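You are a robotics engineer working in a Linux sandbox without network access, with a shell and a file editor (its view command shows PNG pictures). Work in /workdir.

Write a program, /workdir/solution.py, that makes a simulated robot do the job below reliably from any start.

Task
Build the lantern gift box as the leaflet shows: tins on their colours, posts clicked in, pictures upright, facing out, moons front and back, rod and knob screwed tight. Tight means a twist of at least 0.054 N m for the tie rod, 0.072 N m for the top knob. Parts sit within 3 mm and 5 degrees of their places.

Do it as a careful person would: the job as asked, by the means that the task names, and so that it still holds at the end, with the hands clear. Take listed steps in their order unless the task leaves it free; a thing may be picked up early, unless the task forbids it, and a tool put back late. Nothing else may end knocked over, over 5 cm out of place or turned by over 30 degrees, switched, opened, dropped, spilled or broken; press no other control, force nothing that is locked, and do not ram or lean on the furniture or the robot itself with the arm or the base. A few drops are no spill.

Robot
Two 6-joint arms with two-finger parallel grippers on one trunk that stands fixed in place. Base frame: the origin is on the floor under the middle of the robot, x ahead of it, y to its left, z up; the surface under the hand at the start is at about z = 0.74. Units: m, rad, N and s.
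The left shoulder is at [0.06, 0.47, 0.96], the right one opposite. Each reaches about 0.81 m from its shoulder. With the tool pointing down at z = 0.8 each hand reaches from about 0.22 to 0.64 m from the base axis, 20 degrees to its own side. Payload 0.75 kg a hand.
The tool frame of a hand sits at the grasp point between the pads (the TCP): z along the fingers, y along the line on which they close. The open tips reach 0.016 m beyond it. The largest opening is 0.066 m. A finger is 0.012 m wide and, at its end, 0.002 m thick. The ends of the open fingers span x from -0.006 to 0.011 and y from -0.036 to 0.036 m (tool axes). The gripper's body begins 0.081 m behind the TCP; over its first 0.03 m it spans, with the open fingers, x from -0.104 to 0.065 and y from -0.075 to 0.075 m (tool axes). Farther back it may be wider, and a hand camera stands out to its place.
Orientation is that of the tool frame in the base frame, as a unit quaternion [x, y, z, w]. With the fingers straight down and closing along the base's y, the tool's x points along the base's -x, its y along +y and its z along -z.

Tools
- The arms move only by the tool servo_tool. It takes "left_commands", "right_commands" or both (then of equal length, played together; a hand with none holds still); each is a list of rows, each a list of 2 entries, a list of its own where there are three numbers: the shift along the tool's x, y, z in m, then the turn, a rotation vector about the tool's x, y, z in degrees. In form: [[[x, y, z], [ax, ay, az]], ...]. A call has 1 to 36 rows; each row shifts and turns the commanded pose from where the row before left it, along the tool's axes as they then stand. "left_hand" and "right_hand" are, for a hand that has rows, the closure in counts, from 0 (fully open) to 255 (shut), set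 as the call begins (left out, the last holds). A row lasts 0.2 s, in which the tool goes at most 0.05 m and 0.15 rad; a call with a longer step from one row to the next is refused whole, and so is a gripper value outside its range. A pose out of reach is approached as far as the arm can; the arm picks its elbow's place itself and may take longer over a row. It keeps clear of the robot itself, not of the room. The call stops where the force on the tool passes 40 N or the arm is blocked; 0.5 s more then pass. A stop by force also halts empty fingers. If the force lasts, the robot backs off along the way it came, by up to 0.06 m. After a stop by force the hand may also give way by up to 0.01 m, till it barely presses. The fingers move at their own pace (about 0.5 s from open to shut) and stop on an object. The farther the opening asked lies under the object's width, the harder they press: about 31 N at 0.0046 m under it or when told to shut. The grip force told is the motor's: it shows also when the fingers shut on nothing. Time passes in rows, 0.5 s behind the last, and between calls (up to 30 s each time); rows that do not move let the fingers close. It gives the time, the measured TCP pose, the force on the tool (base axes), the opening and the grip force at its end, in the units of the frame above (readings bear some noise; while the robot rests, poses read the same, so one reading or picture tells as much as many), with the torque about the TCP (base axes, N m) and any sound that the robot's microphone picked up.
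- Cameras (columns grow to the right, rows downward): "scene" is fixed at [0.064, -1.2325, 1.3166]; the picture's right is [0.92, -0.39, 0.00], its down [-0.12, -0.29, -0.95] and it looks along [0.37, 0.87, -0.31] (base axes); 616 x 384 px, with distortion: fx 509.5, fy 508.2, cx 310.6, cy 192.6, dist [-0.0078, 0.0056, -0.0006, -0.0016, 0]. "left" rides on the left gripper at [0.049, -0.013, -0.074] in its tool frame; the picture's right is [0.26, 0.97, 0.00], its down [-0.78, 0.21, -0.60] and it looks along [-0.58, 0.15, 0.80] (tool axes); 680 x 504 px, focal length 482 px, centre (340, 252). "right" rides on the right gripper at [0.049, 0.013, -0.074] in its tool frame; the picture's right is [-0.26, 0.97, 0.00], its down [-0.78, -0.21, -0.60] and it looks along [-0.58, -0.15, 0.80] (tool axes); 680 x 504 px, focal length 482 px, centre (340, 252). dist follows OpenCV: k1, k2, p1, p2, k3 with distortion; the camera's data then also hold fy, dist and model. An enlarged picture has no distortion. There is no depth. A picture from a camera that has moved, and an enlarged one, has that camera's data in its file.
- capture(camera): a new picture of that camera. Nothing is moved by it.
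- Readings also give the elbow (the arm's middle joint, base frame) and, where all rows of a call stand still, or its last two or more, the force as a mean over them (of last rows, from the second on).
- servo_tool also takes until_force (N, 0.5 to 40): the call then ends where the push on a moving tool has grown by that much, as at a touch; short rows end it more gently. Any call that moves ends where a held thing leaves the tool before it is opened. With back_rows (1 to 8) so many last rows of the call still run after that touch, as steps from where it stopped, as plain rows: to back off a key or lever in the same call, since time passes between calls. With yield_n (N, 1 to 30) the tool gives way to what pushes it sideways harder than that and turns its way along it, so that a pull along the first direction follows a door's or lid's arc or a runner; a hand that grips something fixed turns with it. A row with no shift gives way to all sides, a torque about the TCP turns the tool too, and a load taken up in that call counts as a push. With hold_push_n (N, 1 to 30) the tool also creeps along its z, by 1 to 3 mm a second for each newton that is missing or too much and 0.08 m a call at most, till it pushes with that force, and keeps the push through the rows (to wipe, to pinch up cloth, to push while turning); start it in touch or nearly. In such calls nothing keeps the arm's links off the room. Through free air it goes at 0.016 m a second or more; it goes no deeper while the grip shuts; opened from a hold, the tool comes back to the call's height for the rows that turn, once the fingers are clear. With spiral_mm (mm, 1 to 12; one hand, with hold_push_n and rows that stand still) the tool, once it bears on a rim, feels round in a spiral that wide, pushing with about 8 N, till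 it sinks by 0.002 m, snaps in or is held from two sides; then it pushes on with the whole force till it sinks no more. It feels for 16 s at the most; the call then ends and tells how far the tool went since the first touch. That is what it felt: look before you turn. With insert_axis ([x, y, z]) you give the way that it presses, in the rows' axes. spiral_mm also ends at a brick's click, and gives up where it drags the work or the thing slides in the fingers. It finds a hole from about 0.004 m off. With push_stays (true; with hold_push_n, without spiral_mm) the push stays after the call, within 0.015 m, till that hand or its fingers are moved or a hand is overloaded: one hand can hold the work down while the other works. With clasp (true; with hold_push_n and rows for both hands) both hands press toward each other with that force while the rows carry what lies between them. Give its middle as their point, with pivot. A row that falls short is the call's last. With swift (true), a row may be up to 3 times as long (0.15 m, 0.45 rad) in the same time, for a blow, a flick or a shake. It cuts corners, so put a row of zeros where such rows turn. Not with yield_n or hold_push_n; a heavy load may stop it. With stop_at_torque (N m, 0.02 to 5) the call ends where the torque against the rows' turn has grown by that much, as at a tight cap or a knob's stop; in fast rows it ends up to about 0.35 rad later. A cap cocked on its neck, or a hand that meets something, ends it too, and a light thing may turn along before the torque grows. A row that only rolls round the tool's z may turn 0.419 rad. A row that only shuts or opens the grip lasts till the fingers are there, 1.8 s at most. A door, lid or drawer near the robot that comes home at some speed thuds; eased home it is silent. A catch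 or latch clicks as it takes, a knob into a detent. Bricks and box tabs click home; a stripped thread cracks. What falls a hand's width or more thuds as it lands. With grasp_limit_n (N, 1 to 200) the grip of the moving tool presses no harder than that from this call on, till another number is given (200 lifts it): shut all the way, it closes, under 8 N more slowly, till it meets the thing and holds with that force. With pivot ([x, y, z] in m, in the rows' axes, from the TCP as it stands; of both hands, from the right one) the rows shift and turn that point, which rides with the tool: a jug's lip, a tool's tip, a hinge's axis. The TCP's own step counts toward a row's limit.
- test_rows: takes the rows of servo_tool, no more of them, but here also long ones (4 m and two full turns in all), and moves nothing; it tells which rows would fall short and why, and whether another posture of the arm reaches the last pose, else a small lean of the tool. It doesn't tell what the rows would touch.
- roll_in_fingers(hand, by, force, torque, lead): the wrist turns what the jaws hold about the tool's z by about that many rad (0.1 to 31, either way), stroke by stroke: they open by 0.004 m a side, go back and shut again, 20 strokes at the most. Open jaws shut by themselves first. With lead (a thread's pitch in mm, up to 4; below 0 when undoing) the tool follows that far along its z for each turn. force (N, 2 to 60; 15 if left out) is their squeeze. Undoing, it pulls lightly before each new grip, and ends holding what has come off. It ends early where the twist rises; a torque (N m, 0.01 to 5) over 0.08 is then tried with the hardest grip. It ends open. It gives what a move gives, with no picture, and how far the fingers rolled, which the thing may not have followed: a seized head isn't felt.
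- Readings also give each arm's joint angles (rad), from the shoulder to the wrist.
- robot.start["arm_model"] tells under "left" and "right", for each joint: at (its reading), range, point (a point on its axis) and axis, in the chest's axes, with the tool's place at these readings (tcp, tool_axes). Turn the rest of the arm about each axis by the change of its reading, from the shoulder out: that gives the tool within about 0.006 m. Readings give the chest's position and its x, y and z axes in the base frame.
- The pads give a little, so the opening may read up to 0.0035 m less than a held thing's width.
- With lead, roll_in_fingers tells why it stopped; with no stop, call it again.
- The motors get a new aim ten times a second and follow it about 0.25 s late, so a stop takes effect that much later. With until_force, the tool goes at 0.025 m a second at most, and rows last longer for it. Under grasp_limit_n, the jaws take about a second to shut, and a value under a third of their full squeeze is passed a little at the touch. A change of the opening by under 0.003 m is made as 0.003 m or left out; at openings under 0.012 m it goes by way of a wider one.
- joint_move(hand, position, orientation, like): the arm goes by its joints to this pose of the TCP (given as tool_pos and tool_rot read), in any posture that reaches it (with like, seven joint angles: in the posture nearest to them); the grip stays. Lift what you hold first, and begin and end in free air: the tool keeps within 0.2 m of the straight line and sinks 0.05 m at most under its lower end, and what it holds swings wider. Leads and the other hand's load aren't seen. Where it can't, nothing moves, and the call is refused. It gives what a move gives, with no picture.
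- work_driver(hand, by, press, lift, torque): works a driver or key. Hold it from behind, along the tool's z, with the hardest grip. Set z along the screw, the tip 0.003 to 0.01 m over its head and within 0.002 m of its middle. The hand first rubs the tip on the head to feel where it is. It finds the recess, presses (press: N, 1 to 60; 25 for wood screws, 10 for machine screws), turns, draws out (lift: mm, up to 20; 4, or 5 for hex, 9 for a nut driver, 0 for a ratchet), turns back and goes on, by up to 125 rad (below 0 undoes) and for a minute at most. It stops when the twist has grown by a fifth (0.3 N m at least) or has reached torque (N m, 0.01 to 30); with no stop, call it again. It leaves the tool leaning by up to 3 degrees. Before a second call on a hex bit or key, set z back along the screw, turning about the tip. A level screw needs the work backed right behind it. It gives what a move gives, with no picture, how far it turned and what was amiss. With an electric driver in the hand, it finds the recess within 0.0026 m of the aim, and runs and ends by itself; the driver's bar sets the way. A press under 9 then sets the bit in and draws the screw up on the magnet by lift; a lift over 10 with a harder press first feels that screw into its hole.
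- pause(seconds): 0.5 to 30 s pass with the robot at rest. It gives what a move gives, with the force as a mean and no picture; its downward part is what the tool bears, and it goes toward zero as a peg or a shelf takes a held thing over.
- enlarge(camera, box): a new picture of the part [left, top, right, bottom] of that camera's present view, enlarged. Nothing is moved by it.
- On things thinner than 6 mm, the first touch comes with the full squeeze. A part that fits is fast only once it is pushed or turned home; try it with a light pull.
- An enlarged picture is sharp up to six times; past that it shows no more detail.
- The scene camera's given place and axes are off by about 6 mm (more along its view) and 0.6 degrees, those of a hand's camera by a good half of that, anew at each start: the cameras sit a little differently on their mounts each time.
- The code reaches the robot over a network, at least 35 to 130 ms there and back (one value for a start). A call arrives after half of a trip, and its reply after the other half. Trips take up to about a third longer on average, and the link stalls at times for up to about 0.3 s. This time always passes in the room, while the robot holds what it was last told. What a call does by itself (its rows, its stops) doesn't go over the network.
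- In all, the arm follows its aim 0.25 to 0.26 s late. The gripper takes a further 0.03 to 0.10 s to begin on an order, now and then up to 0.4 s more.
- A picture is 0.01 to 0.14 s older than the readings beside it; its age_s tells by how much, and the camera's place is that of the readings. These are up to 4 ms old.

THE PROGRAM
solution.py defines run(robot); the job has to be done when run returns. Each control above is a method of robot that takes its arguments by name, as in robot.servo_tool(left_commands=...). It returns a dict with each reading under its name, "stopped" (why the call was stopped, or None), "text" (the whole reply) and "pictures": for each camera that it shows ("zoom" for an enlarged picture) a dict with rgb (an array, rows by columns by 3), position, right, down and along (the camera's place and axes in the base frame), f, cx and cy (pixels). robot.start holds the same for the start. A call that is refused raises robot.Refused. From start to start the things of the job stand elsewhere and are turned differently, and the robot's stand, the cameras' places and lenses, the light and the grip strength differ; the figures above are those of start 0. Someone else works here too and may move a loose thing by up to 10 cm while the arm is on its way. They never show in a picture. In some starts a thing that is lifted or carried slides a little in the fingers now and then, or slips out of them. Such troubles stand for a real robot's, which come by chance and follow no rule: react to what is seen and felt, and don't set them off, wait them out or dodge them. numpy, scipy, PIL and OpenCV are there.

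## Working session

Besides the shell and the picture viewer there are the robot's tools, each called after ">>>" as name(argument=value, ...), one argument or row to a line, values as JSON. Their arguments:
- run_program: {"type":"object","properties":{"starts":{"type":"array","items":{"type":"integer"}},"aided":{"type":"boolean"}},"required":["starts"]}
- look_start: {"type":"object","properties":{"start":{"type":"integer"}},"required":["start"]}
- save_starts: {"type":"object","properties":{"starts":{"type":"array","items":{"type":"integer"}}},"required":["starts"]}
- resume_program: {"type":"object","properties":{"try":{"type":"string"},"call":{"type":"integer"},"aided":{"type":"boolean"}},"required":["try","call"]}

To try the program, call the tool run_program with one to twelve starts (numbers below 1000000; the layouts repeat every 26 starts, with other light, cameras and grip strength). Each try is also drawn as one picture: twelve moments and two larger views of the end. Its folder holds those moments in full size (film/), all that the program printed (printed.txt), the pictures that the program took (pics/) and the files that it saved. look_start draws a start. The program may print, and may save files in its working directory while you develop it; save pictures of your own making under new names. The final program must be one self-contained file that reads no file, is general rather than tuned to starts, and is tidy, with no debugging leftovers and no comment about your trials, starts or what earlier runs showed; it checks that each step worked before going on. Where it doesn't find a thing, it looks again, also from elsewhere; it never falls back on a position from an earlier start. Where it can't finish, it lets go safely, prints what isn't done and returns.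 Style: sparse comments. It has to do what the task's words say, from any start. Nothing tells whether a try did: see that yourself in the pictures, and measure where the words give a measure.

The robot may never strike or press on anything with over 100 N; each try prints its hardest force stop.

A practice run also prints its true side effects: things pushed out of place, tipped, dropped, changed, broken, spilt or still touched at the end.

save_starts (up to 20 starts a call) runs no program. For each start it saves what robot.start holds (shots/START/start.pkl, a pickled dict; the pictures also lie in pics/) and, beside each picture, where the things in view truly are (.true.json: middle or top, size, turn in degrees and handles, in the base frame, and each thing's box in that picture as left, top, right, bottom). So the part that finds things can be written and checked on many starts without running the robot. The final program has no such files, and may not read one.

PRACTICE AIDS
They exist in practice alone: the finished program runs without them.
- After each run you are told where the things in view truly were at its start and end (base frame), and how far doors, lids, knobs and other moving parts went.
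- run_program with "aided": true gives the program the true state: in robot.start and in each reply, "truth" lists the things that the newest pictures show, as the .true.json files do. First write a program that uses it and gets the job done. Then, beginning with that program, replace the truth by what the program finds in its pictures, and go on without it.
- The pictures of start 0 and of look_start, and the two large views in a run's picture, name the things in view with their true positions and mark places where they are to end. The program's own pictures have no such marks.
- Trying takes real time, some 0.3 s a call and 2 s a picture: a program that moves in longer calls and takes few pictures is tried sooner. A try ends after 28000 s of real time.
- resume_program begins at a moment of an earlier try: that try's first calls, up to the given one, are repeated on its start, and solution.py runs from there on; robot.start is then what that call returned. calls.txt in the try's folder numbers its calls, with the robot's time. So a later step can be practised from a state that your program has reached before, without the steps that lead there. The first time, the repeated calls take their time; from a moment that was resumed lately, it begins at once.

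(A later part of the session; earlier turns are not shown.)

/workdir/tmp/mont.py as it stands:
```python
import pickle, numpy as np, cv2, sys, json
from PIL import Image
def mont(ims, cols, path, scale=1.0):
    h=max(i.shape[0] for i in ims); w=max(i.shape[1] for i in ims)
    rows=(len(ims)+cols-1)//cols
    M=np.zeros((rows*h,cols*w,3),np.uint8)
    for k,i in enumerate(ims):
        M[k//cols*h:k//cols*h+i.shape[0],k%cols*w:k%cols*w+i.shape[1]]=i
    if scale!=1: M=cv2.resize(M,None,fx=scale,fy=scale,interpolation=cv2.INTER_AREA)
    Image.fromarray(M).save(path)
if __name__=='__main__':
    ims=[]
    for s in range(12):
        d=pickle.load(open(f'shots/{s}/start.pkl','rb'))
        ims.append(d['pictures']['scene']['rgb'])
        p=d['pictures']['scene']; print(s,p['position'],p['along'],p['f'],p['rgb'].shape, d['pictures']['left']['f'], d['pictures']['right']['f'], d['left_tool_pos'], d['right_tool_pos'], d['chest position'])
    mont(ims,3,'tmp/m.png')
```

```bash
cd /workdir && ls && cat src/a_geom.py src/b_vision.py
```

```text
dev
pics
runs
shots
solution.py
src
start0
tmp
"""Builds the lantern gift box with two soft arms, guided by edge models fitted to the hand cameras' pictures."""
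import itertools

import cv2
import numpy as np
from scipy.spatial import ConvexHull
from scipy.spatial.transform import Rotation

MM = 1e-3
DEG = np.pi / 180
EX, EY, EZ = np.eye(3)


class Trouble(Exception):
    pass


# ---------------------------------------------------------------- geometry

def unit(v):
    v = np.asarray(v, float)
    return v / np.maximum(np.linalg.norm(v, axis=-1, keepdims=True), 1e-12)


def norm(v):
    return float(np.linalg.norm(v))


def rot(v):
    return cv2.Rodrigues(np.asarray(v, float))[0]


def rotvec(R):
    return Rotation.from_matrix(R[:3, :3]).as_rotvec()


def frame(p=(0, 0, 0), R=None):
    T = np.eye(4)
    T[:3, 3] = p
    if R is not None:
        T[:3, :3] = R
    return T


def level(x, y, z, yaw=0.0):
    return frame((x, y, z), rot(EZ * yaw))


def inv(T):
    return frame(-T[:3, :3].T @ T[:3, 3], T[:3, :3].T)


def apply(T, P):
    return np.asarray(P, float) @ T[:3, :3].T + T[:3, 3]


def twist(x):
    return frame(x[:3], rot(x[3:]))


def untwist(T):
    return np.r_[T[:3, 3], rotvec(T)]


def shifted(T, d):
    return frame(T[:3, 3] + d, T[:3, :3])


def yaw_of(T):
    return float(np.arctan2(T[1, 0] - T[0, 1], T[0, 0] + T[1, 1]))


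def wrap(a, period=2 * np.pi):
    return (a + period / 2) % period - period / 2


def angle(a, b):
    return float(np.arccos(np.clip(unit(a) @ unit(b), -1, 1)))


def swing(a, b):
    """The least rotation that takes direction a to b."""
    return rot(unit(np.cross(a, b)) * angle(a, b))


def aim(heading, tilt=0.0, roll=0.0):
    """Tool axes: fingers down, then tilted out toward the heading, then rolled."""
    return rot(EZ * heading) @ rot(-EY * tilt) @ np.diag([-1.0, 1.0, -1.0]) @ rot(EZ * roll)


def blend(A, B, s):
    return frame(A[:3, 3] + s * (B[:3, 3] - A[:3, 3]), A[:3, :3] @ rot(s * rotvec(A[:3, :3].T @ B[:3, :3])))
# ---------------------------------------------------------------- edge models

# Colour contrasts: weights on R, G, B whose sum is higher inside an edge than outside.
ANY = np.zeros(3)
RED = np.array([0.7, -0.7, 0.0])
GOLD = np.array([0.0, 0.7, -0.7])
WARM = np.array([0.7, 0.0, -0.7])
BRIGHT = np.full(3, 0.58)
DARK = -BRIGHT


class Shape:
    """Convex solids that hide things, and sampled edges that show in pictures (sizes in mm)."""

    def __init__(self):
        self.solids, self.rows, self.lathes = [], [], []

    def solid(self, points):
        points = np.asarray(points, float) * MM
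        planes = np.unique(ConvexHull(points).equations.round(7), axis=0)
        middle = (points.min(0) + points.max(0)) / 2
        self.solids.append((planes, middle, np.linalg.norm(points - middle, axis=1).max()))
        return self

    def samples(self, P, tangent, inward, n1, n2, contrast):
        """An edge shows where just one of the faces n1 and n2 looks at the camera."""
        columns = [P * MM, unit(tangent), unit(inward), unit(n1), unit(n2), contrast]
        self.rows.append(np.hstack([np.broadcast_to(c, P.shape) for c in columns]))

    def line(self, a, b, inward, n1, n2=ANY, contrast=ANY):
        a, b = np.array(a, float), np.array(b, float)
        length = norm(b - a)
        trim = min(1.0, 0.2 * length) / length
        t = np.linspace(trim, 1 - trim, int(np.clip(length / 0.7, 4, 120)))[:, None]
        self.samples(a + t * (b - a), b - a, inward, n1, n2, contrast)

    def outline(self, corners, normal, contrast, hole=False):
        corners = np.array(corners, float)
        for a, b in zip(corners, np.roll(corners, -1, 0)):
            inward = np.cross(normal, b - a)
            inward *= np.sign(inward @ (corners.mean(0) - a)) * (-1 if hole else 1)
            self.line(a, b, inward, normal, contrast=contrast)

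    def circle(self, centre, r, contrast, hole=False, normal=EZ, rim=False):
        t = np.linspace(0, 2 * np.pi, int(np.clip(8 * r, 24, 120)), endpoint=False)
        out = np.c_[np.cos(t), np.sin(t), 0 * t]
        inward = -out - normal if rim else out if hole else -out
        self.samples(centre + r * out, np.cross(EZ, out), inward, normal, out if rim else ANY, contrast)

    def box(self, lo, hi, contrast=None):
        self.solid(list(itertools.product(*zip(lo, hi))))
        if contrast is not None:
            for k, s, t in itertools.product(range(3), (0, 1), (0, 1)):
                i, j = (k + 1) % 3, (k + 2) % 3
                a, b = np.array(lo, float), np.array(hi, float)
                a[i] = b[i] = (lo, hi)[s][i]
                a[j] = b[j] = (lo, hi)[t][j]
                n1, n2 = np.eye(3)[i] * (2 * s - 1), np.eye(3)[j] * (2 * t - 1)
                self.line(a, b, -n1 - n2, n1, n2, contrast)
        return self

    def lathe(self, profile, contrast=None):
        """A convex body of revolution about z, given as (radius, height) pairs."""
        t = np.arange(16) * np.pi / 8
        self.solid(np.vstack([np.c_[r * np.cos(t), r * np.sin(t), 0 * t + z] for r, z in profile]))
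        if contrast is not None:
            self.lathes += [(np.array(a) * MM, np.array(b) * MM, contrast) for a, b in zip(profile, profile[1:])]
        return self

    def edges(self, eye):
        """Rows of point, tangent, inward direction and contrast for the edges that face the eye."""
        if len(self.rows) != 1:
            self.rows = [np.vstack(self.rows + [np.zeros((0, 18))])]
        E = self.rows[0]
        view = unit(eye - E[:, :3])
        d1, d2 = (E[:, 9:12] * view).sum(1), (E[:, 12:15] * view).sum(1)
        flat = ~E[:, 12:15].any(1)
        keep = np.where(flat, d1 > 0.12, (d1 > 0) != (d2 > 0))
        out = [np.c_[E[keep, :9], E[keep, 15:]]]
        for (r0, z0), (r1, z1), contrast in self.lathes:
            nr, nz = unit([z1 - z0, r0 - r1])
            c = (nr * r0 + nz * (z0 - eye[2])) / (nr * np.hypot(eye[0], eye[1]) + 1e-12)
            if abs(c) < 0.98:
                length = np.hypot(r1 - r0, z1 - z0) / MM
                trim = min(1.0 / length, 0.2)
                t = np.linspace(trim, 1 - trim, int(np.clip(length / 0.7, 4, 150)))[:, None]
                for side in (-1, 1):
                    phi = np.arctan2(eye[1], eye[0]) + side * np.arccos(c)
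                    radial = np.array([np.cos(phi), np.sin(phi), 0])
                    a, b = r0 * radial + z0 * EZ, r1 * radial + z1 * EZ
                    rest = np.r_[unit(b - a), -nr * radial - nz * EZ, contrast]
                    out.append(np.c_[a + t * (b - a), np.tile(rest, (len(t), 1))])
        return np.vstack(out)

    def hides(self, eye, P, margin):
        hidden = np.zeros(len(P), bool)
        D = P - eye
        length = np.linalg.norm(D, axis=1)
        D = D / length[:, None]
        for planes, middle, radius in self.solids:
            m = middle - eye
            along = np.clip(D @ m, 0, length)
            near = np.flatnonzero((m @ m - 2 * along * (D @ m) + along ** 2 < (radius + 0.004) ** 2) & ~hidden)
            if len(near):
                slope = D[near] @ planes[:, :3].T
                slope[np.abs(slope) < 1e-9] = 1e-9
                t = (margin - planes[:, :3] @ eye - planes[:, 3]) / slope
                enter = np.where(slope < 0, t, 0.003).max(1)
                leave = np.where(slope > 0, t, np.inf).min(1)
                hidden[near] = enter < np.minimum(leave, length[near] - max(6 * margin, 0))
        return hidden


class Body:
    """A pose, relative to a parent if it has one, and what is to be seen there."""

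    def __init__(self, name, shape=None, T=None, parent=None):
        self.name, self.shape, self.parent = name, shape, parent
        self.T = np.eye(4) if T is None else T

    @property
    def pose(self):
        return self.T if self.parent is None else self.parent.pose @ self.T

    @property
    def place(self):
        return self.pose[:3, 3]

    def attach(self, parent):
        pose = self.pose
        self.parent, self.T = parent, pose if parent is None else inv(parent.pose) @ pose

    def rides_on(self, other):
        return self is other or (self.parent is not None and self.parent.rides_on(other))


class View:
    def __init__(self, picture, camera):
        self.camera, self.rgb = camera, picture["rgb"]
        self.image = cv2.GaussianBlur(self.rgb.astype(np.float32), (0, 0), 0.8)
        self.f, self.centre = picture["f"], np.array([picture["cx"], picture["cy"]]) - 0.5
        self.size = np.array(self.rgb.shape[1::-1])

    def project(self, P):
        C = apply(inv(self.camera.pose), P)
        return C[..., :2] / np.maximum(C[..., 2:], 1e-4) * self.f + self.centre

    def inside(self, uv, margin=4):
        return ((uv > margin) & (uv < self.size - margin)).all(-1)

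    def ray(self, uv):
        uv = np.asarray(uv, float)
        return np.concatenate([(uv - self.centre) / self.f, np.ones_like(uv[..., :1])], -1) @ self.camera.pose[:3, :3].T

    def onto(self, uv, z):
        d, eye = self.ray(uv), self.camera.place
        return eye + d * (z - eye[2]) / np.minimum(d[..., 2:], -1e-6)

    def sample(self, uv):
        uv = uv.astype(np.float32)
        return cv2.remap(self.image, uv[..., 0], uv[..., 1], cv2.INTER_LINEAR, borderMode=cv2.BORDER_REPLICATE)

    def clear(self, P, scene, owner=None, margin=0.0008):
        """Which of these points lie in the picture with nothing before them."""
        free = self.inside(self.project(P))
        for body in scene:
            i = np.flatnonzero(free)
            if len(i) and body.shape is not None:
                back = inv(body.pose)
                free[i] = ~body.shape.hides(apply(back, self.camera.place), apply(back, P[i]),
                                            -0.00015 if body is owner else margin)
        return free

    def edges(self, body, scene, spacing=4.0):
        """The body's visible edges: points in its own frame, outward picture normals, contrasts."""
        pose = body.pose
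        E = body.shape.edges(apply(inv(pose), self.camera.place))
        P = apply(pose, E[:, :3])
        uv = self.project(P)
        tangent = unit(self.project(P + 1e-4 * E[:, 3:6] @ pose[:3, :3].T) - uv)
        normal = np.c_[-tangent[:, 1], tangent[:, 0]]
        inward = self.project(P + 1e-4 * E[:, 6:9] @ pose[:3, :3].T) - uv
        normal *= np.where((normal * inward).sum(1) > 0, -1, 1)[:, None]
        i = np.flatnonzero(self.inside(uv))
        cells = np.c_[uv[i] // spacing, np.round(normal[i] * 1.2)]
        i = i[np.unique(cells, axis=0, return_index=True)[1]] if len(i) else i
        i = i[self.clear(P[i], scene, body)]
        return E[i, :3], normal[i], E[i, 9:]

    def search(self, uv, normal, contrast, reach):
        """Offsets along the normals to the best edge within reach, and where there is one."""
        step = 0.5 if reach < 7 else 1.0
        t = np.arange(-np.ceil(reach) - 2, np.ceil(reach) + 2.01, step)
        line = uv[:, None] + t[None, :, None] * normal[:, None]
        side = normal[:, None, ::-1] * [-1, 1]
        profile = sum(self.sample(line + s * side) for s in (-1.6, 0, 1.6)) / 3
        k = int(1 / step)
        change, t = profile[:, :-2 * k] - profile[:, 2 * k:], t[k:-k]
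        g = np.where(contrast.any(1)[:, None], (change * contrast[:, None]).sum(2), np.linalg.norm(change, axis=2))
        peak = (g[:, 1:-1] >= g[:, :-2]) & (g[:, 1:-1] > g[:, 2:]) & (g[:, 1:-1] > 4.0)
        score = np.where(peak, np.sqrt(np.abs(g[:, 1:-1])) * np.exp(-0.5 * (t[1:-1] / reach) ** 2), 0)
        best, i = score.argmax(1) + 1, np.arange(len(uv))
        a, b, c = g[i, best - 1], g[i, best], g[i, best + 1]
        return t[best] + 0.5 * step * (a - c) / np.minimum(a - 2 * b + c, -1e-6), peak.any(1)

    def slide(self, bodies, scene, reach, rolls=(0.0,)):
        """The shift (px) and roll about the picture's middle that lay the bodies' edges best on the picture."""
        rows = [(self.project(apply(b.pose, P)), n, c) for b in bodies for P, n, c in [self.edges(b, scene, 6.0)]]
        uv, normal, contrast = (np.vstack(x) for x in zip(*rows))
        if len(uv) < 6:
            return np.zeros(2), 0.0
        k = max(2, int(np.ceil(reach / 24)))
        small = cv2.GaussianBlur(cv2.resize(self.image, None, fx=1 / k, fy=1 / k, interpolation=cv2.INTER_AREA), (0, 0), 0.9)
        r = int(np.ceil(reach / k))
        pad = r + 40
        gx, gy = (np.pad(cv2.Sobel(small, -1, *d) / 4, ((pad, pad), (pad, pad), (0, 0))) for d in ((1, 0), (0, 1)))
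        pick = np.linspace(0, len(uv) - 1, min(len(uv), 350)).astype(int)
        offsets = np.arange(-r, r + 1)
        nearness = np.exp(-0.15 * (offsets[:, None] ** 2 + offsets ** 2) / r ** 2)
        best = (-np.inf, np.zeros(2), 0.0)
        for roll in rolls:
            turn = rot(EZ * roll)[:2, :2]
            at = np.round(((uv[pick] - self.centre) @ turn.T + self.centre + 0.5) / k - 0.5).astype(int) + pad
            total = np.zeros_like(nearness)
            for (x, y), n, c in zip(at, normal[pick] @ turn.T, contrast[pick]):
                window = np.s_[y - r:y + r + 1, x - r:x + r + 1]
                change = -n[0] * gx[window] - n[1] * gy[window]
                if change.shape[:2] == total.shape:
                    g = np.maximum(change @ c, 0) if c.any() else 0.5 * np.linalg.norm(change, axis=2)
                    total += g / (g + 10)
            total *= nearness
            y, x = np.unravel_index(total.argmax(), total.shape)
            if total[y, x] > best[0]:
                best = (total[y, x], np.array([x - r, y - r], float) * k, roll)
        return best[1:]


class Loose:
    """How far a body may be off (mm and degrees along the axes of a pivot frame that rides on it)."""

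    def __init__(self, body, shift, turn, pivot=None):
        self.body = body
        self.sigma = np.r_[np.broadcast_to(shift, 3) * MM, np.broadcast_to(turn, 3) * DEG]
        self.pivot = np.eye(4) if pivot is None else pivot
        self.start = body.T @ self.pivot

    @property
    def offset(self):
        return untwist(inv(self.start) @ self.body.T @ self.pivot)

    def undo(self):
        self.body.T = self.start @ inv(self.pivot)


class Fit:
    """Moves the loose bodies and cameras till the targets' edges lie on those in the views."""

    def __init__(self, views, targets, loose, scene, reaches=(8, 5, 3, 2)):
        self.loose, self.matches = loose, []
        weight = np.concatenate([1 / x.sigma for x in loose])
        self.information = np.diag(weight ** 2)
        for n, reach in enumerate(reaches):
            if n < 2 or n == len(reaches) - 1:
                found = [(v, b) + v.edges(b, scene) for v in views for b in targets]
            self.matches = []
            for view, body, P, normal, contrast in found:
                if len(P):
                    scale = max(1.0, view.f / 480) ** (0.9 if n < len(reaches) - 1 else 0.5)
                    uv = view.project(apply(body.pose, P))
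                    offset, ok = view.search(uv, normal, contrast, reach * scale)
                    goal = uv + offset[:, None] * normal
                    self.matches.append((view, body, P[ok], normal[ok], goal[ok], len(P), scale))
            for spread in (0.6, 0.35, 0.22, 0.18):
                self.improve(weight, reach * spread)

    def improve(self, weight, spread):
        H = np.diag(weight ** 2)
        g = -weight ** 2 * np.concatenate([x.offset for x in self.loose])
        for view, body, P, normal, goal, _, scale in self.matches:
            P = apply(body.pose, P)
            miss = ((goal - view.project(P)) * normal).sum(1)
            J = self.slope(view, body, P, normal)
            w = 1 / (1 + (miss / (spread * scale)) ** 2) ** 2 / (scale * max(1.0, 2 * spread)) ** 2
            H += J.T @ (J * w[:, None])
            g += J.T @ (w * miss)
        self.information = H
        for x, step in zip(self.loose, np.linalg.solve(H, g).reshape(-1, 6)):
            x.body.T = x.body.T @ x.pivot @ twist(step) @ inv(x.pivot)

    def slope(self, view, body, P, normal):
        camera = view.camera.pose
        C = apply(inv(camera), P)
        d = np.c_[normal, -(normal * C[:, :2]).sum(1) / C[:, 2]] * view.f / C[:, 2:]
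        return self.along(P, d @ camera[:3, :3].T, body, view.camera)

    def along(self, P, d, body, other):
        columns = []
        for x in self.loose:
            sign = body.rides_on(x.body) - other.rides_on(x.body)
            T = x.body.pose @ x.pivot
            columns.append(sign * np.c_[d @ T[:3, :3], np.cross(P - T[:3, 3], d) @ T[:3, :3]])
        return np.hstack(columns)

    def support(self, body=None, view=None):
        """How many expected edge points were found in place, and their share."""
        hits = total = 0
        for v, b, P, normal, goal, count, scale in self.matches:
            if body in (None, b) and view in (None, v):
                hits += int((np.abs(((goal - v.project(apply(b.pose, P))) * normal).sum(1)) < 0.9 * scale).sum())
                total += count
        return hits, hits / max(total, 1)

    def doubt(self, point, body, other):
        """Standard deviations of where a point of one body lies to another, along the room's axes."""
        J = self.along(np.tile(point, (3, 1)), np.eye(3), body, other)
        return np.sqrt(np.diag(J @ np.linalg.solve(self.information, J.T)))

    def undo(self):
        for x in self.loose:
            x.undo()
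```

```bash
cd /workdir && cat src/c_parts.py dev/x0.py dev/tools.py && cat solution.py | tail -60; ls runs
```

```text
# ---------------------------------------------------------------- the kit and the grippers (mm)

TABLE = 0.74
CORNERS = ((1, 1), (-1, 1), (-1, -1), (1, -1))
DECK, WELL, WELL_DEPTH, SOCKET = 30.0, 29.0, 14.0, 66.0
TIN_HEIGHT, POST_HEIGHT, TENON, ROD_HEIGHT, PANEL_HEIGHT = 84.0, 144.0, 14.0, 214.0, 128.0
RACK_TOP = 27.0
TIN_SLOTS = [(-75, y, 17) for y in (-102, -34, 34, 102)]
POST_SLOTS = [(0, y, 13) for y in (-104, -52, 0, 52)]
ROD_SLOT = (0, 104, 5)
PANEL_SLOTS = [(x, y, 11) for x in (80, 140) for y in (-68, 68)]


def square(half, z, x=0.0, y=0.0):
    return [(x + a * half, y + b * half, z) for a, b in CORNERS]


def quarters():
    return [rot(EZ * k * np.pi / 2) for k in range(4)]


def base_shape():
    S = Shape().box((-85, -85, 0), (85, 85, DECK))
    S.outline(square(85, DECK), EZ, RED)
    for R in quarters():
        S.line(R @ (85, -85, 0), R @ (85, 85, 0), EZ, R @ EX, contrast=RED)
        S.line(R @ (85, 85, 0), R @ (85, 85, DECK), R @ (-1, -1, 0), R @ EX, R @ EY, RED)
    for a, b in CORNERS:
        S.outline(square(6.25, DECK, a * SOCKET, b * SOCKET), EZ, RED, hole=True)
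        S.circle(np.array([a * WELL, b * WELL, DECK]), 20.73, RED, hole=True)
    return S.lathe([(3, DECK), (3, DECK + 8), (2, DECK + 9)], GOLD)


def rack_shape():
    S = Shape().box((-110, -140, 0), (170, 140, RACK_TOP), ANY)
    for x, y, _ in TIN_SLOTS:
        S.circle(np.array([x, y, RACK_TOP]), 21.5, ANY, hole=True)
    return S


def tin_shape():
    S = Shape().lathe([(20, 0.4), (20, TIN_HEIGHT - 0.4)], ANY)
    S.circle(EZ * (TIN_HEIGHT - 0.4), 19.7, ANY, rim=True)
    S.circle(EZ * 0.4, 19.7, ANY, normal=-EZ, rim=True)
    return S


def post_shape():
    S = Shape().box((-8.87, -8.87, TENON), (8.87, 8.87, POST_HEIGHT - 0.15), DARK)
    S.box((-5.87, -5.87, 0.15), (5.87, 5.87, TENON), GOLD)
    for R in quarters():
        S.line(R @ (5, -2.2, POST_HEIGHT), R @ (5, 2.2, POST_HEIGHT), R @ -EX, EZ, contrast=GOLD)
        for s in (-1, 1):
            S.line(R @ (8.9, 2.3 * s, TENON + 2), R @ (8.9, 2.3 * s, POST_HEIGHT - 2), R @ EY * -s, R @ (1, -1.2 * s, 0), contrast=GOLD)
    return S


def rod_shape():
    S = Shape().lathe([(5.9, 0), (5.9, 197.5), (3, 201.5)], GOLD).lathe([(2.9, 201.5), (2.9, 212.5)], GOLD)
    S.circle(EZ * 0, 5.7, GOLD, normal=-EZ, rim=True)
    S.circle(EZ * (ROD_HEIGHT - 0.5), 2, GOLD, rim=True)
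    return S


def panel_shape():
    return Shape().box((-1.5, -60.4, 0), (1.5, 60.4, PANEL_HEIGHT), ANY)


def hand_shape(opening):
    """Fingers and gripper body in the tool frame."""
    S = Shape()
    for s in (-1, 1):
        def at(*p):
            return (np.reshape(p, (-1, 3)) + [0, opening / 2, 0]) * [1, s, 1]
        A, B, C, E, F = at(9.5, 0, 15.1, -0.6, 0, 15.1, -20.8, 5.5, -38.5, 9.35, 1.55, 15.1, 19.8, 25.4, -38.5)
        S.solid(np.vstack([A, B, C, E, F, at(-0.6, 1.5, 15.1, 19.8, 5.5, -38.5, -20.8, 25, -38.5,
                                             -30, 8, -65, -30, 28, -65, 20, 8, -81, 20, 28, -81, -26, 8, -81, -26, 28, -81)]))
        S.solid(np.vstack([at(x, y, z) for y in (6, 28) for x, z in ((18, -38), (27, -44), (31, -53), (28, -63), (18, -67))]))
        for a, b, share in ((A, B, 1), (B, C, 0.6), (E, F, 0.5)):
            S.line(a, a + share * (b - a), (A + B + C + F) / 4 - a, 0.5 * EX - EZ, contrast=DARK)
    S.box((-24, -76, -103), (24, 76, -81)).box((-30, -32, -215), (30, 32, -103))
    return S.box((-105, -26, -145), (-30, 26, -86))
import numpy as np, time
from scipy.spatial.transform import Rotation as Rot
np.set_printoptions(precision=4, suppress=True, linewidth=200)
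def RZ(d): return Rot.from_euler('z',d,degrees=True).as_matrix()
def RY(d): return Rot.from_euler('y',d,degrees=True).as_matrix()
def RX(d): return Rot.from_euler('x',d,degrees=True).as_matrix()
DOWN=np.diag([-1.,1,-1])
def ori(head,tilt=0,roll=0): return RZ(head)@RY(-tilt)@DOWN@RZ(roll)
class Arm:
    def __init__(s,robot,side):
        s.r=robot; s.side=side; s.take(robot.start); s.p=s.mp.copy(); s.R=s.mR.copy()
    def take(s,r):
        s.last=r; s.mp=np.array(r[s.side+'_tool_pos']); s.mR=Rot.from_quat(r[s.side+'_tool_rot']).as_matrix()
        s.F=np.array(r[s.side+'_wrist_force']); s.q=np.array(r[s.side+'_joint angles'])
    def rows(s,p,R,v=0.03,w=0.12):
        rv=Rot.from_matrix(s.R.T@R).as_rotvec(); d=np.array(p)-s.p
        n=int(max(1,np.ceil(np.linalg.norm(d)/v),np.ceil(np.linalg.norm(rv)/w)))
        out=[];C=s.R.copy();dR=Rot.from_rotvec(rv/n).as_matrix()
        for i in range(n):
            out.append([(C.T@d/n).tolist(),np.degrees(rv/n).tolist()]); C=C@dR
        return out
    def go(s,p,R=None,v=0.03,w=0.12,hand=None,still=0,tag='',**kw):
        if R is None: R=s.R
        rows=s.rows(p,R,v,w)+[[[0,0,0],[0,0,0]]]*still
        for i in range(0,len(rows),36):
            a={s.side+'_commands':rows[i:i+36]}
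            if hand is not None: a[s.side+'_hand']=hand
            r=s.r.servo_tool(**a,**kw); s.take(r)
        s.p=np.array(p,float); s.R=R
        print(tag,s.side,'t',r['time'],'cmd',s.p,'err',(s.mp-s.p)*1000,'rot',np.degrees(Rot.from_matrix(s.mR@s.R.T).as_rotvec()).round(2),'F',s.F,'stop',r['stopped'],'pics',list(r['pictures']) if 'pictures' in r else None)
        return r
class Kin:
    def __init__(s,start,side):
        m=start['arm_model'][side]; s.idx=[0,1,3,4,5,6]
        c=np.array(start['chest position']); A=np.array(start['chest axes']).T
        s.at=np.array(m['at'])[s.idx]; s.rng=np.array(m['range'])[s.idx]
        s.pt=np.array(m['point'])[s.idx]@A.T+c; s.ax=np.array(m['axis'])[s.idx]@A.T
        s.ax/=np.linalg.norm(s.ax,axis=1)[:,None]
        s.tcp=A@np.array(m['tcp'])+c; s.tR=Rot.from_matrix(A@np.array(m['tool_axes']).T).as_matrix()
    def fk(s,q,jac=False):
        R=np.eye(3); t=np.zeros(3); P=[];Ax=[]
        for i in range(6):
            P.append(R@s.pt[i]+t); Ax.append(R@s.ax[i])
            Q=Rot.from_rotvec(s.ax[i]*(q[i]-s.at[i])).as_matrix()
            t=t+R@(s.pt[i]-Q@s.pt[i]); R=R@Q
        p=R@s.tcp+t; R=R@s.tR
        if not jac: return p,R
        return p,R,np.array([np.r_[np.cross(a,p-o),a] for a,o in zip(Ax,P)]).T
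    def ik(s,p,R,q):
        q=np.array(q,float)
        for i in range(60):
            a,B,J=s.fk(q,True); e=np.r_[p-a,Rot.from_matrix(R@B.T).as_rotvec()]
            if np.abs(e).max()<1e-6: break
            d=np.linalg.solve(J.T@J+1e-5*np.eye(6),J.T@e); q=np.clip(q+d*min(1,0.3/np.abs(d).max()),s.rng[:,0],s.rng[:,1])
        return q,np.abs(e).max()
def proj(pic,P):
    d=np.array(P)-pic['position']; z=d@pic['along']
    return np.stack([pic['cx']+pic['f']*(d@pic['right'])/z,pic['cy']+pic['f']*(d@pic['down'])/z],-1)
def zoom(robot,side,pic,P,k):
    u,v=proj(pic,P); w,h=340/k,252/k
    u=np.clip(u,w,680-w); v=np.clip(v,h,504-h)
    return robot.enlarge(camera=side,box=[int(u-w),int(v-h),int(u+w),int(v+h)])['pictures']['zoom']
def cap(robot,side): return robot.capture(camera=side)['pictures'][side]
CAM={'left':(np.array([.049,-.013,-.074]),np.array([-.58,.15,.8])),'right':(np.array([.049,.013,-.074]),np.array([-.58,-.15,.8]))}
def settle(A,p,R=None,n=3,**k):
    p=np.array(p,float); A.go(p,R,**k)
    for i in range(n): A.go(A.p+(p-A.mp))
def viewpose(side,target,dist,head,tilt,roll=0):
    R=ori(head,tilt,roll); c,a=CAM[side]; a=a/np.linalg.norm(a)
    return np.array(target)-R@(c+a*dist),R
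import json,pickle,glob,sys
from PIL import Image
sys.path.insert(0,'/workdir/tmp')
from mont import mont
from scipy.optimize import least_squares
np.set_printoptions(precision=3, suppress=True, linewidth=200)
def load(path):
    d=json.load(open(path+'.json')); d['rgb']=np.array(Image.open(path+'.png').convert('RGB'))
    for k in ('position','right','down','along'): d[k]=np.array(d[k])
    return d
def campose(d): return frame(d['position'],Rotation.from_matrix(np.c_[d['right'],d['down'],d['along']]).as_matrix())
def draw(view,bodies,scene=None):
    im=view.rgb.copy()
    for b in bodies:
        if b.shape is None: continue
        P,n,c=view.edges(b,scene or bodies)
        if not len(P): continue
        uv=view.project(apply(b.pose,P)); sc=max(1,view.f/480)**.5; o,ok=view.search(uv,n,c,2*sc); ok&=np.abs(o)<.9*sc
        for u,k in zip(uv,ok): cv2.circle(im,(int(u[0]*16),int(u[1]*16)),13,(0,255,255) if k else (255,0,255),-1,cv2.LINE_AA,4)
    return im
def pnp(view,P,uv):
    T0=view.camera.T.copy()
    def r(x):
        view.camera.T=T0@twist(x); return np.r_[(view.project(np.array(P,float))-uv).ravel(),x*30]
    r(least_squares(r,np.zeros(6)).x)
def truth(s):
    T={}
    for f in glob.glob(f'/workdir/shots/{s}/pics/*.true.json'):
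        for t in json.load(open(f))['things']: T[(t['name'],tuple(t['centre']))]=t
    return list(T.values())
def tune(build,par,keys,views,loose,rounds=3,reaches=(4,3,2)):
    """fit shape parameters: build(par) sets shapes/poses and returns (targets, scene)"""
    par=dict(par)
    for it in range(rounds):
        tg,sc=build(par); F=Fit(views,tg,loose(),sc,reaches)
        rows=[];rhs=[]
        base=[]
        for v,b,P,n,goal,cnt,s in F.matches:
            if not len(P): base.append(None); continue
            eye=apply(inv(b.pose),v.camera.place); E=b.shape.edges(eye)
            W=apply(b.pose,P); miss=((goal-v.project(W))*n).sum(1)
            base.append((W,miss,F.slope(v,b,W,n),[]))
        from scipy.spatial import cKDTree
        for k in keys:
            q=dict(par); q[k]+=0.02; tg2,_=build(q)
            for (v,b,P,n,goal,cnt,s),B in zip(F.matches,base):
                if B is None: continue
                E=b.shape.edges(apply(inv(b.pose),v.camera.place)); W2=apply(b.pose,E[:,:3]); d,i=cKDTree(W2).query(B[0])
                B[3].append(np.where(d<2e-4,((v.project(W2[i])-v.project(B[0]))*n).sum(1)/0.02,0))
        build(par)
        wgt=np.r_[np.concatenate([1/x.sigma for x in F.loose]),np.full(len(keys),.3)]
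        H=np.diag(wgt**2); g=np.zeros(len(wgt))
        for m,B in zip(F.matches,base):
            if B is None: continue
            J=np.c_[B[2],np.array(B[3]).T]; w=1/(1+(B[1]/(m[-1]*(1.5 if it<rounds-2 else .6)))**2)**2/m[-1]**2
            H+=J.T@(J*w[:,None]); g+=J.T@(w*B[1])
        st=np.linalg.solve(H,g); sd=np.sqrt(np.diag(np.linalg.inv(H)))
        for x,step in zip(F.loose,st[:-len(keys)].reshape(-1,6)): x.body.T=x.body.T@x.pivot@twist(step)@inv(x.pivot)
        for k,d in zip(keys,st[-len(keys):]): par[k]+=d
    print(' '.join(f'{k}={par[k]:.2f}({s:.2f})' for k,s in zip(keys,sd[-len(keys):])), F.support())
    build(par); return par
            r=s.r.servo_tool(**a,**kw); s.take(r)
        s.p=np.array(p,float); s.R=R
        print(tag,s.side,'t',r['time'],'cmd',s.p,'err',(s.mp-s.p)*1000,'rot',np.degrees(Rot.from_matrix(s.mR@s.R.T).as_rotvec()).round(2),'F',s.F,'stop',r['stopped'],'pics',list(r['pictures']) if 'pictures' in r else None)
        return r
class Kin:
    def __init__(s,start,side):
        m=start['arm_model'][side]; s.idx=[0,1,3,4,5,6]
        c=np.array(start['chest position']); A=np.array(start['chest axes']).T
        s.at=np.array(m['at'])[s.idx]; s.rng=np.array(m['range'])[s.idx]
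        s.pt=np.array(m['point'])[s.idx]@A.T+c; s.ax=np.array(m['axis'])[s.idx]@A.T
        s.ax/=np.linalg.norm(s.ax,axis=1)[:,None]
        s.tcp=A@np.array(m['tcp'])+c; s.tR=Rot.from_matrix(A@np.array(m['tool_axes']).T).as_matrix()
    def fk(s,q,jac=False):
        R=np.eye(3); t=np.zeros(3); P=[];Ax=[]
        for i in range(6):
            P.append(R@s.pt[i]+t); Ax.append(R@s.ax[i])
            Q=Rot.from_rotvec(s.ax[i]*(q[i]-s.at[i])).as_matrix()
            t=t+R@(s.pt[i]-Q@s.pt[i]); R=R@Q
        p=R@s.tcp+t; R=R@s.tR
        if not jac: return p,R
        return p,R,np.array([np.r_[np.cross(a,p-o),a] for a,o in zip(Ax,P)]).T
    def ik(s,p,R,q):
        q=np.array(q,float)
        for i in range(60):
            a,B,J=s.fk(q,True); e=np.r_[p-a,Rot.from_matrix(R@B.T).as_rotvec()]
            if np.abs(e).max()<1e-6: break
            d=np.linalg.solve(J.T@J+1e-5*np.eye(6),J.T@e); q=np.clip(q+d*min(1,0.3/np.abs(d).max()),s.rng[:,0],s.rng[:,1])
        return q,np.abs(e).max()
def proj(pic,P):
    d=np.array(P)-pic['position']; z=d@pic['along']
    return np.stack([pic['cx']+pic['f']*(d@pic['right'])/z,pic['cy']+pic['f']*(d@pic['down'])/z],-1)
def zoom(robot,side,pic,P,k):
    u,v=proj(pic,P); w,h=340/k,252/k
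    u=np.clip(u,w,680-w); v=np.clip(v,h,504-h)
    return robot.enlarge(camera=side,box=[int(u-w),int(v-h),int(u+w),int(v+h)])['pictures']['zoom']
def cap(robot,side): return robot.capture(camera=side)['pictures'][side]
CAM={'left':(np.array([.049,-.013,-.074]),np.array([-.58,.15,.8])),'right':(np.array([.049,.013,-.074]),np.array([-.58,-.15,.8]))}
def settle(A,p,R=None,n=3,**k):
    p=np.array(p,float); A.go(p,R,**k)
    for i in range(n): A.go(A.p+(p-A.mp))
def viewpose(side,target,dist,head,tilt,roll=0):
    R=ori(head,tilt,roll); c,a=CAM[side]; a=a/np.linalg.norm(a)
    return np.array(target)-R@(c+a*dist),R
import pickle
def run(robot):
    rng=np.random.default_rng(1); log=[]
    tr=robot.start['truth']
    rod=np.array([t['centre'] for t in tr if t['name']=='tie rod'][0]); base=np.array([t['centre'] for t in tr if t['name']=='lantern base'][0])
    A={s:Arm(robot,s) for s in ('left','right')}
    A['right'].go([0.3,-0.35,1.08],ori(0,0))
    for side,tg in (('left',rod+[-.02,-.11,-.05]),('right',base)):
        L=A[side]; K=Kin(robot.start,side); q=K.at; n=0
        while n<24:
            head=np.degrees(np.arctan2(tg[1]-K.pt[0][1],tg[0]-.06))
            p,R=viewpose(side,tg+rng.uniform(-.03,.03,3)*[1,1,0],rng.uniform(.26,.42),head+rng.uniform(-60,60),rng.uniform(-10,45),rng.uniform(-120,120) if n%2 else 0)
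            q2,e=K.ik(p,R,q)
            if e>1e-4 or p[2]<(1.01 if side=='left' else .96) or q2[2]<.6 or q2[4]<.3 or abs(q2[5])>2.3 or abs(q2[3])>1.5 or p[0]<.25 or p[2]>1.15 or (side=='right' and p[1]>0.02) or abs(q2[5]-q[5])>2.6: continue
            q=q2; n+=1; r=L.go(p,R,still=3,v=.04); pic=cap(robot,side); log.append((side,r,pic))
        L.go([0.3,0.45 if side=='left' else -.35,1.1],ori(0,0))
    pickle.dump((robot.start,log),open('cal.pkl','wb'))
002_start1
004_start24
005_start0
006_start0
007_start0
008_start0
008_start3
009_start0
009_start3
009_start6
009_start9
```

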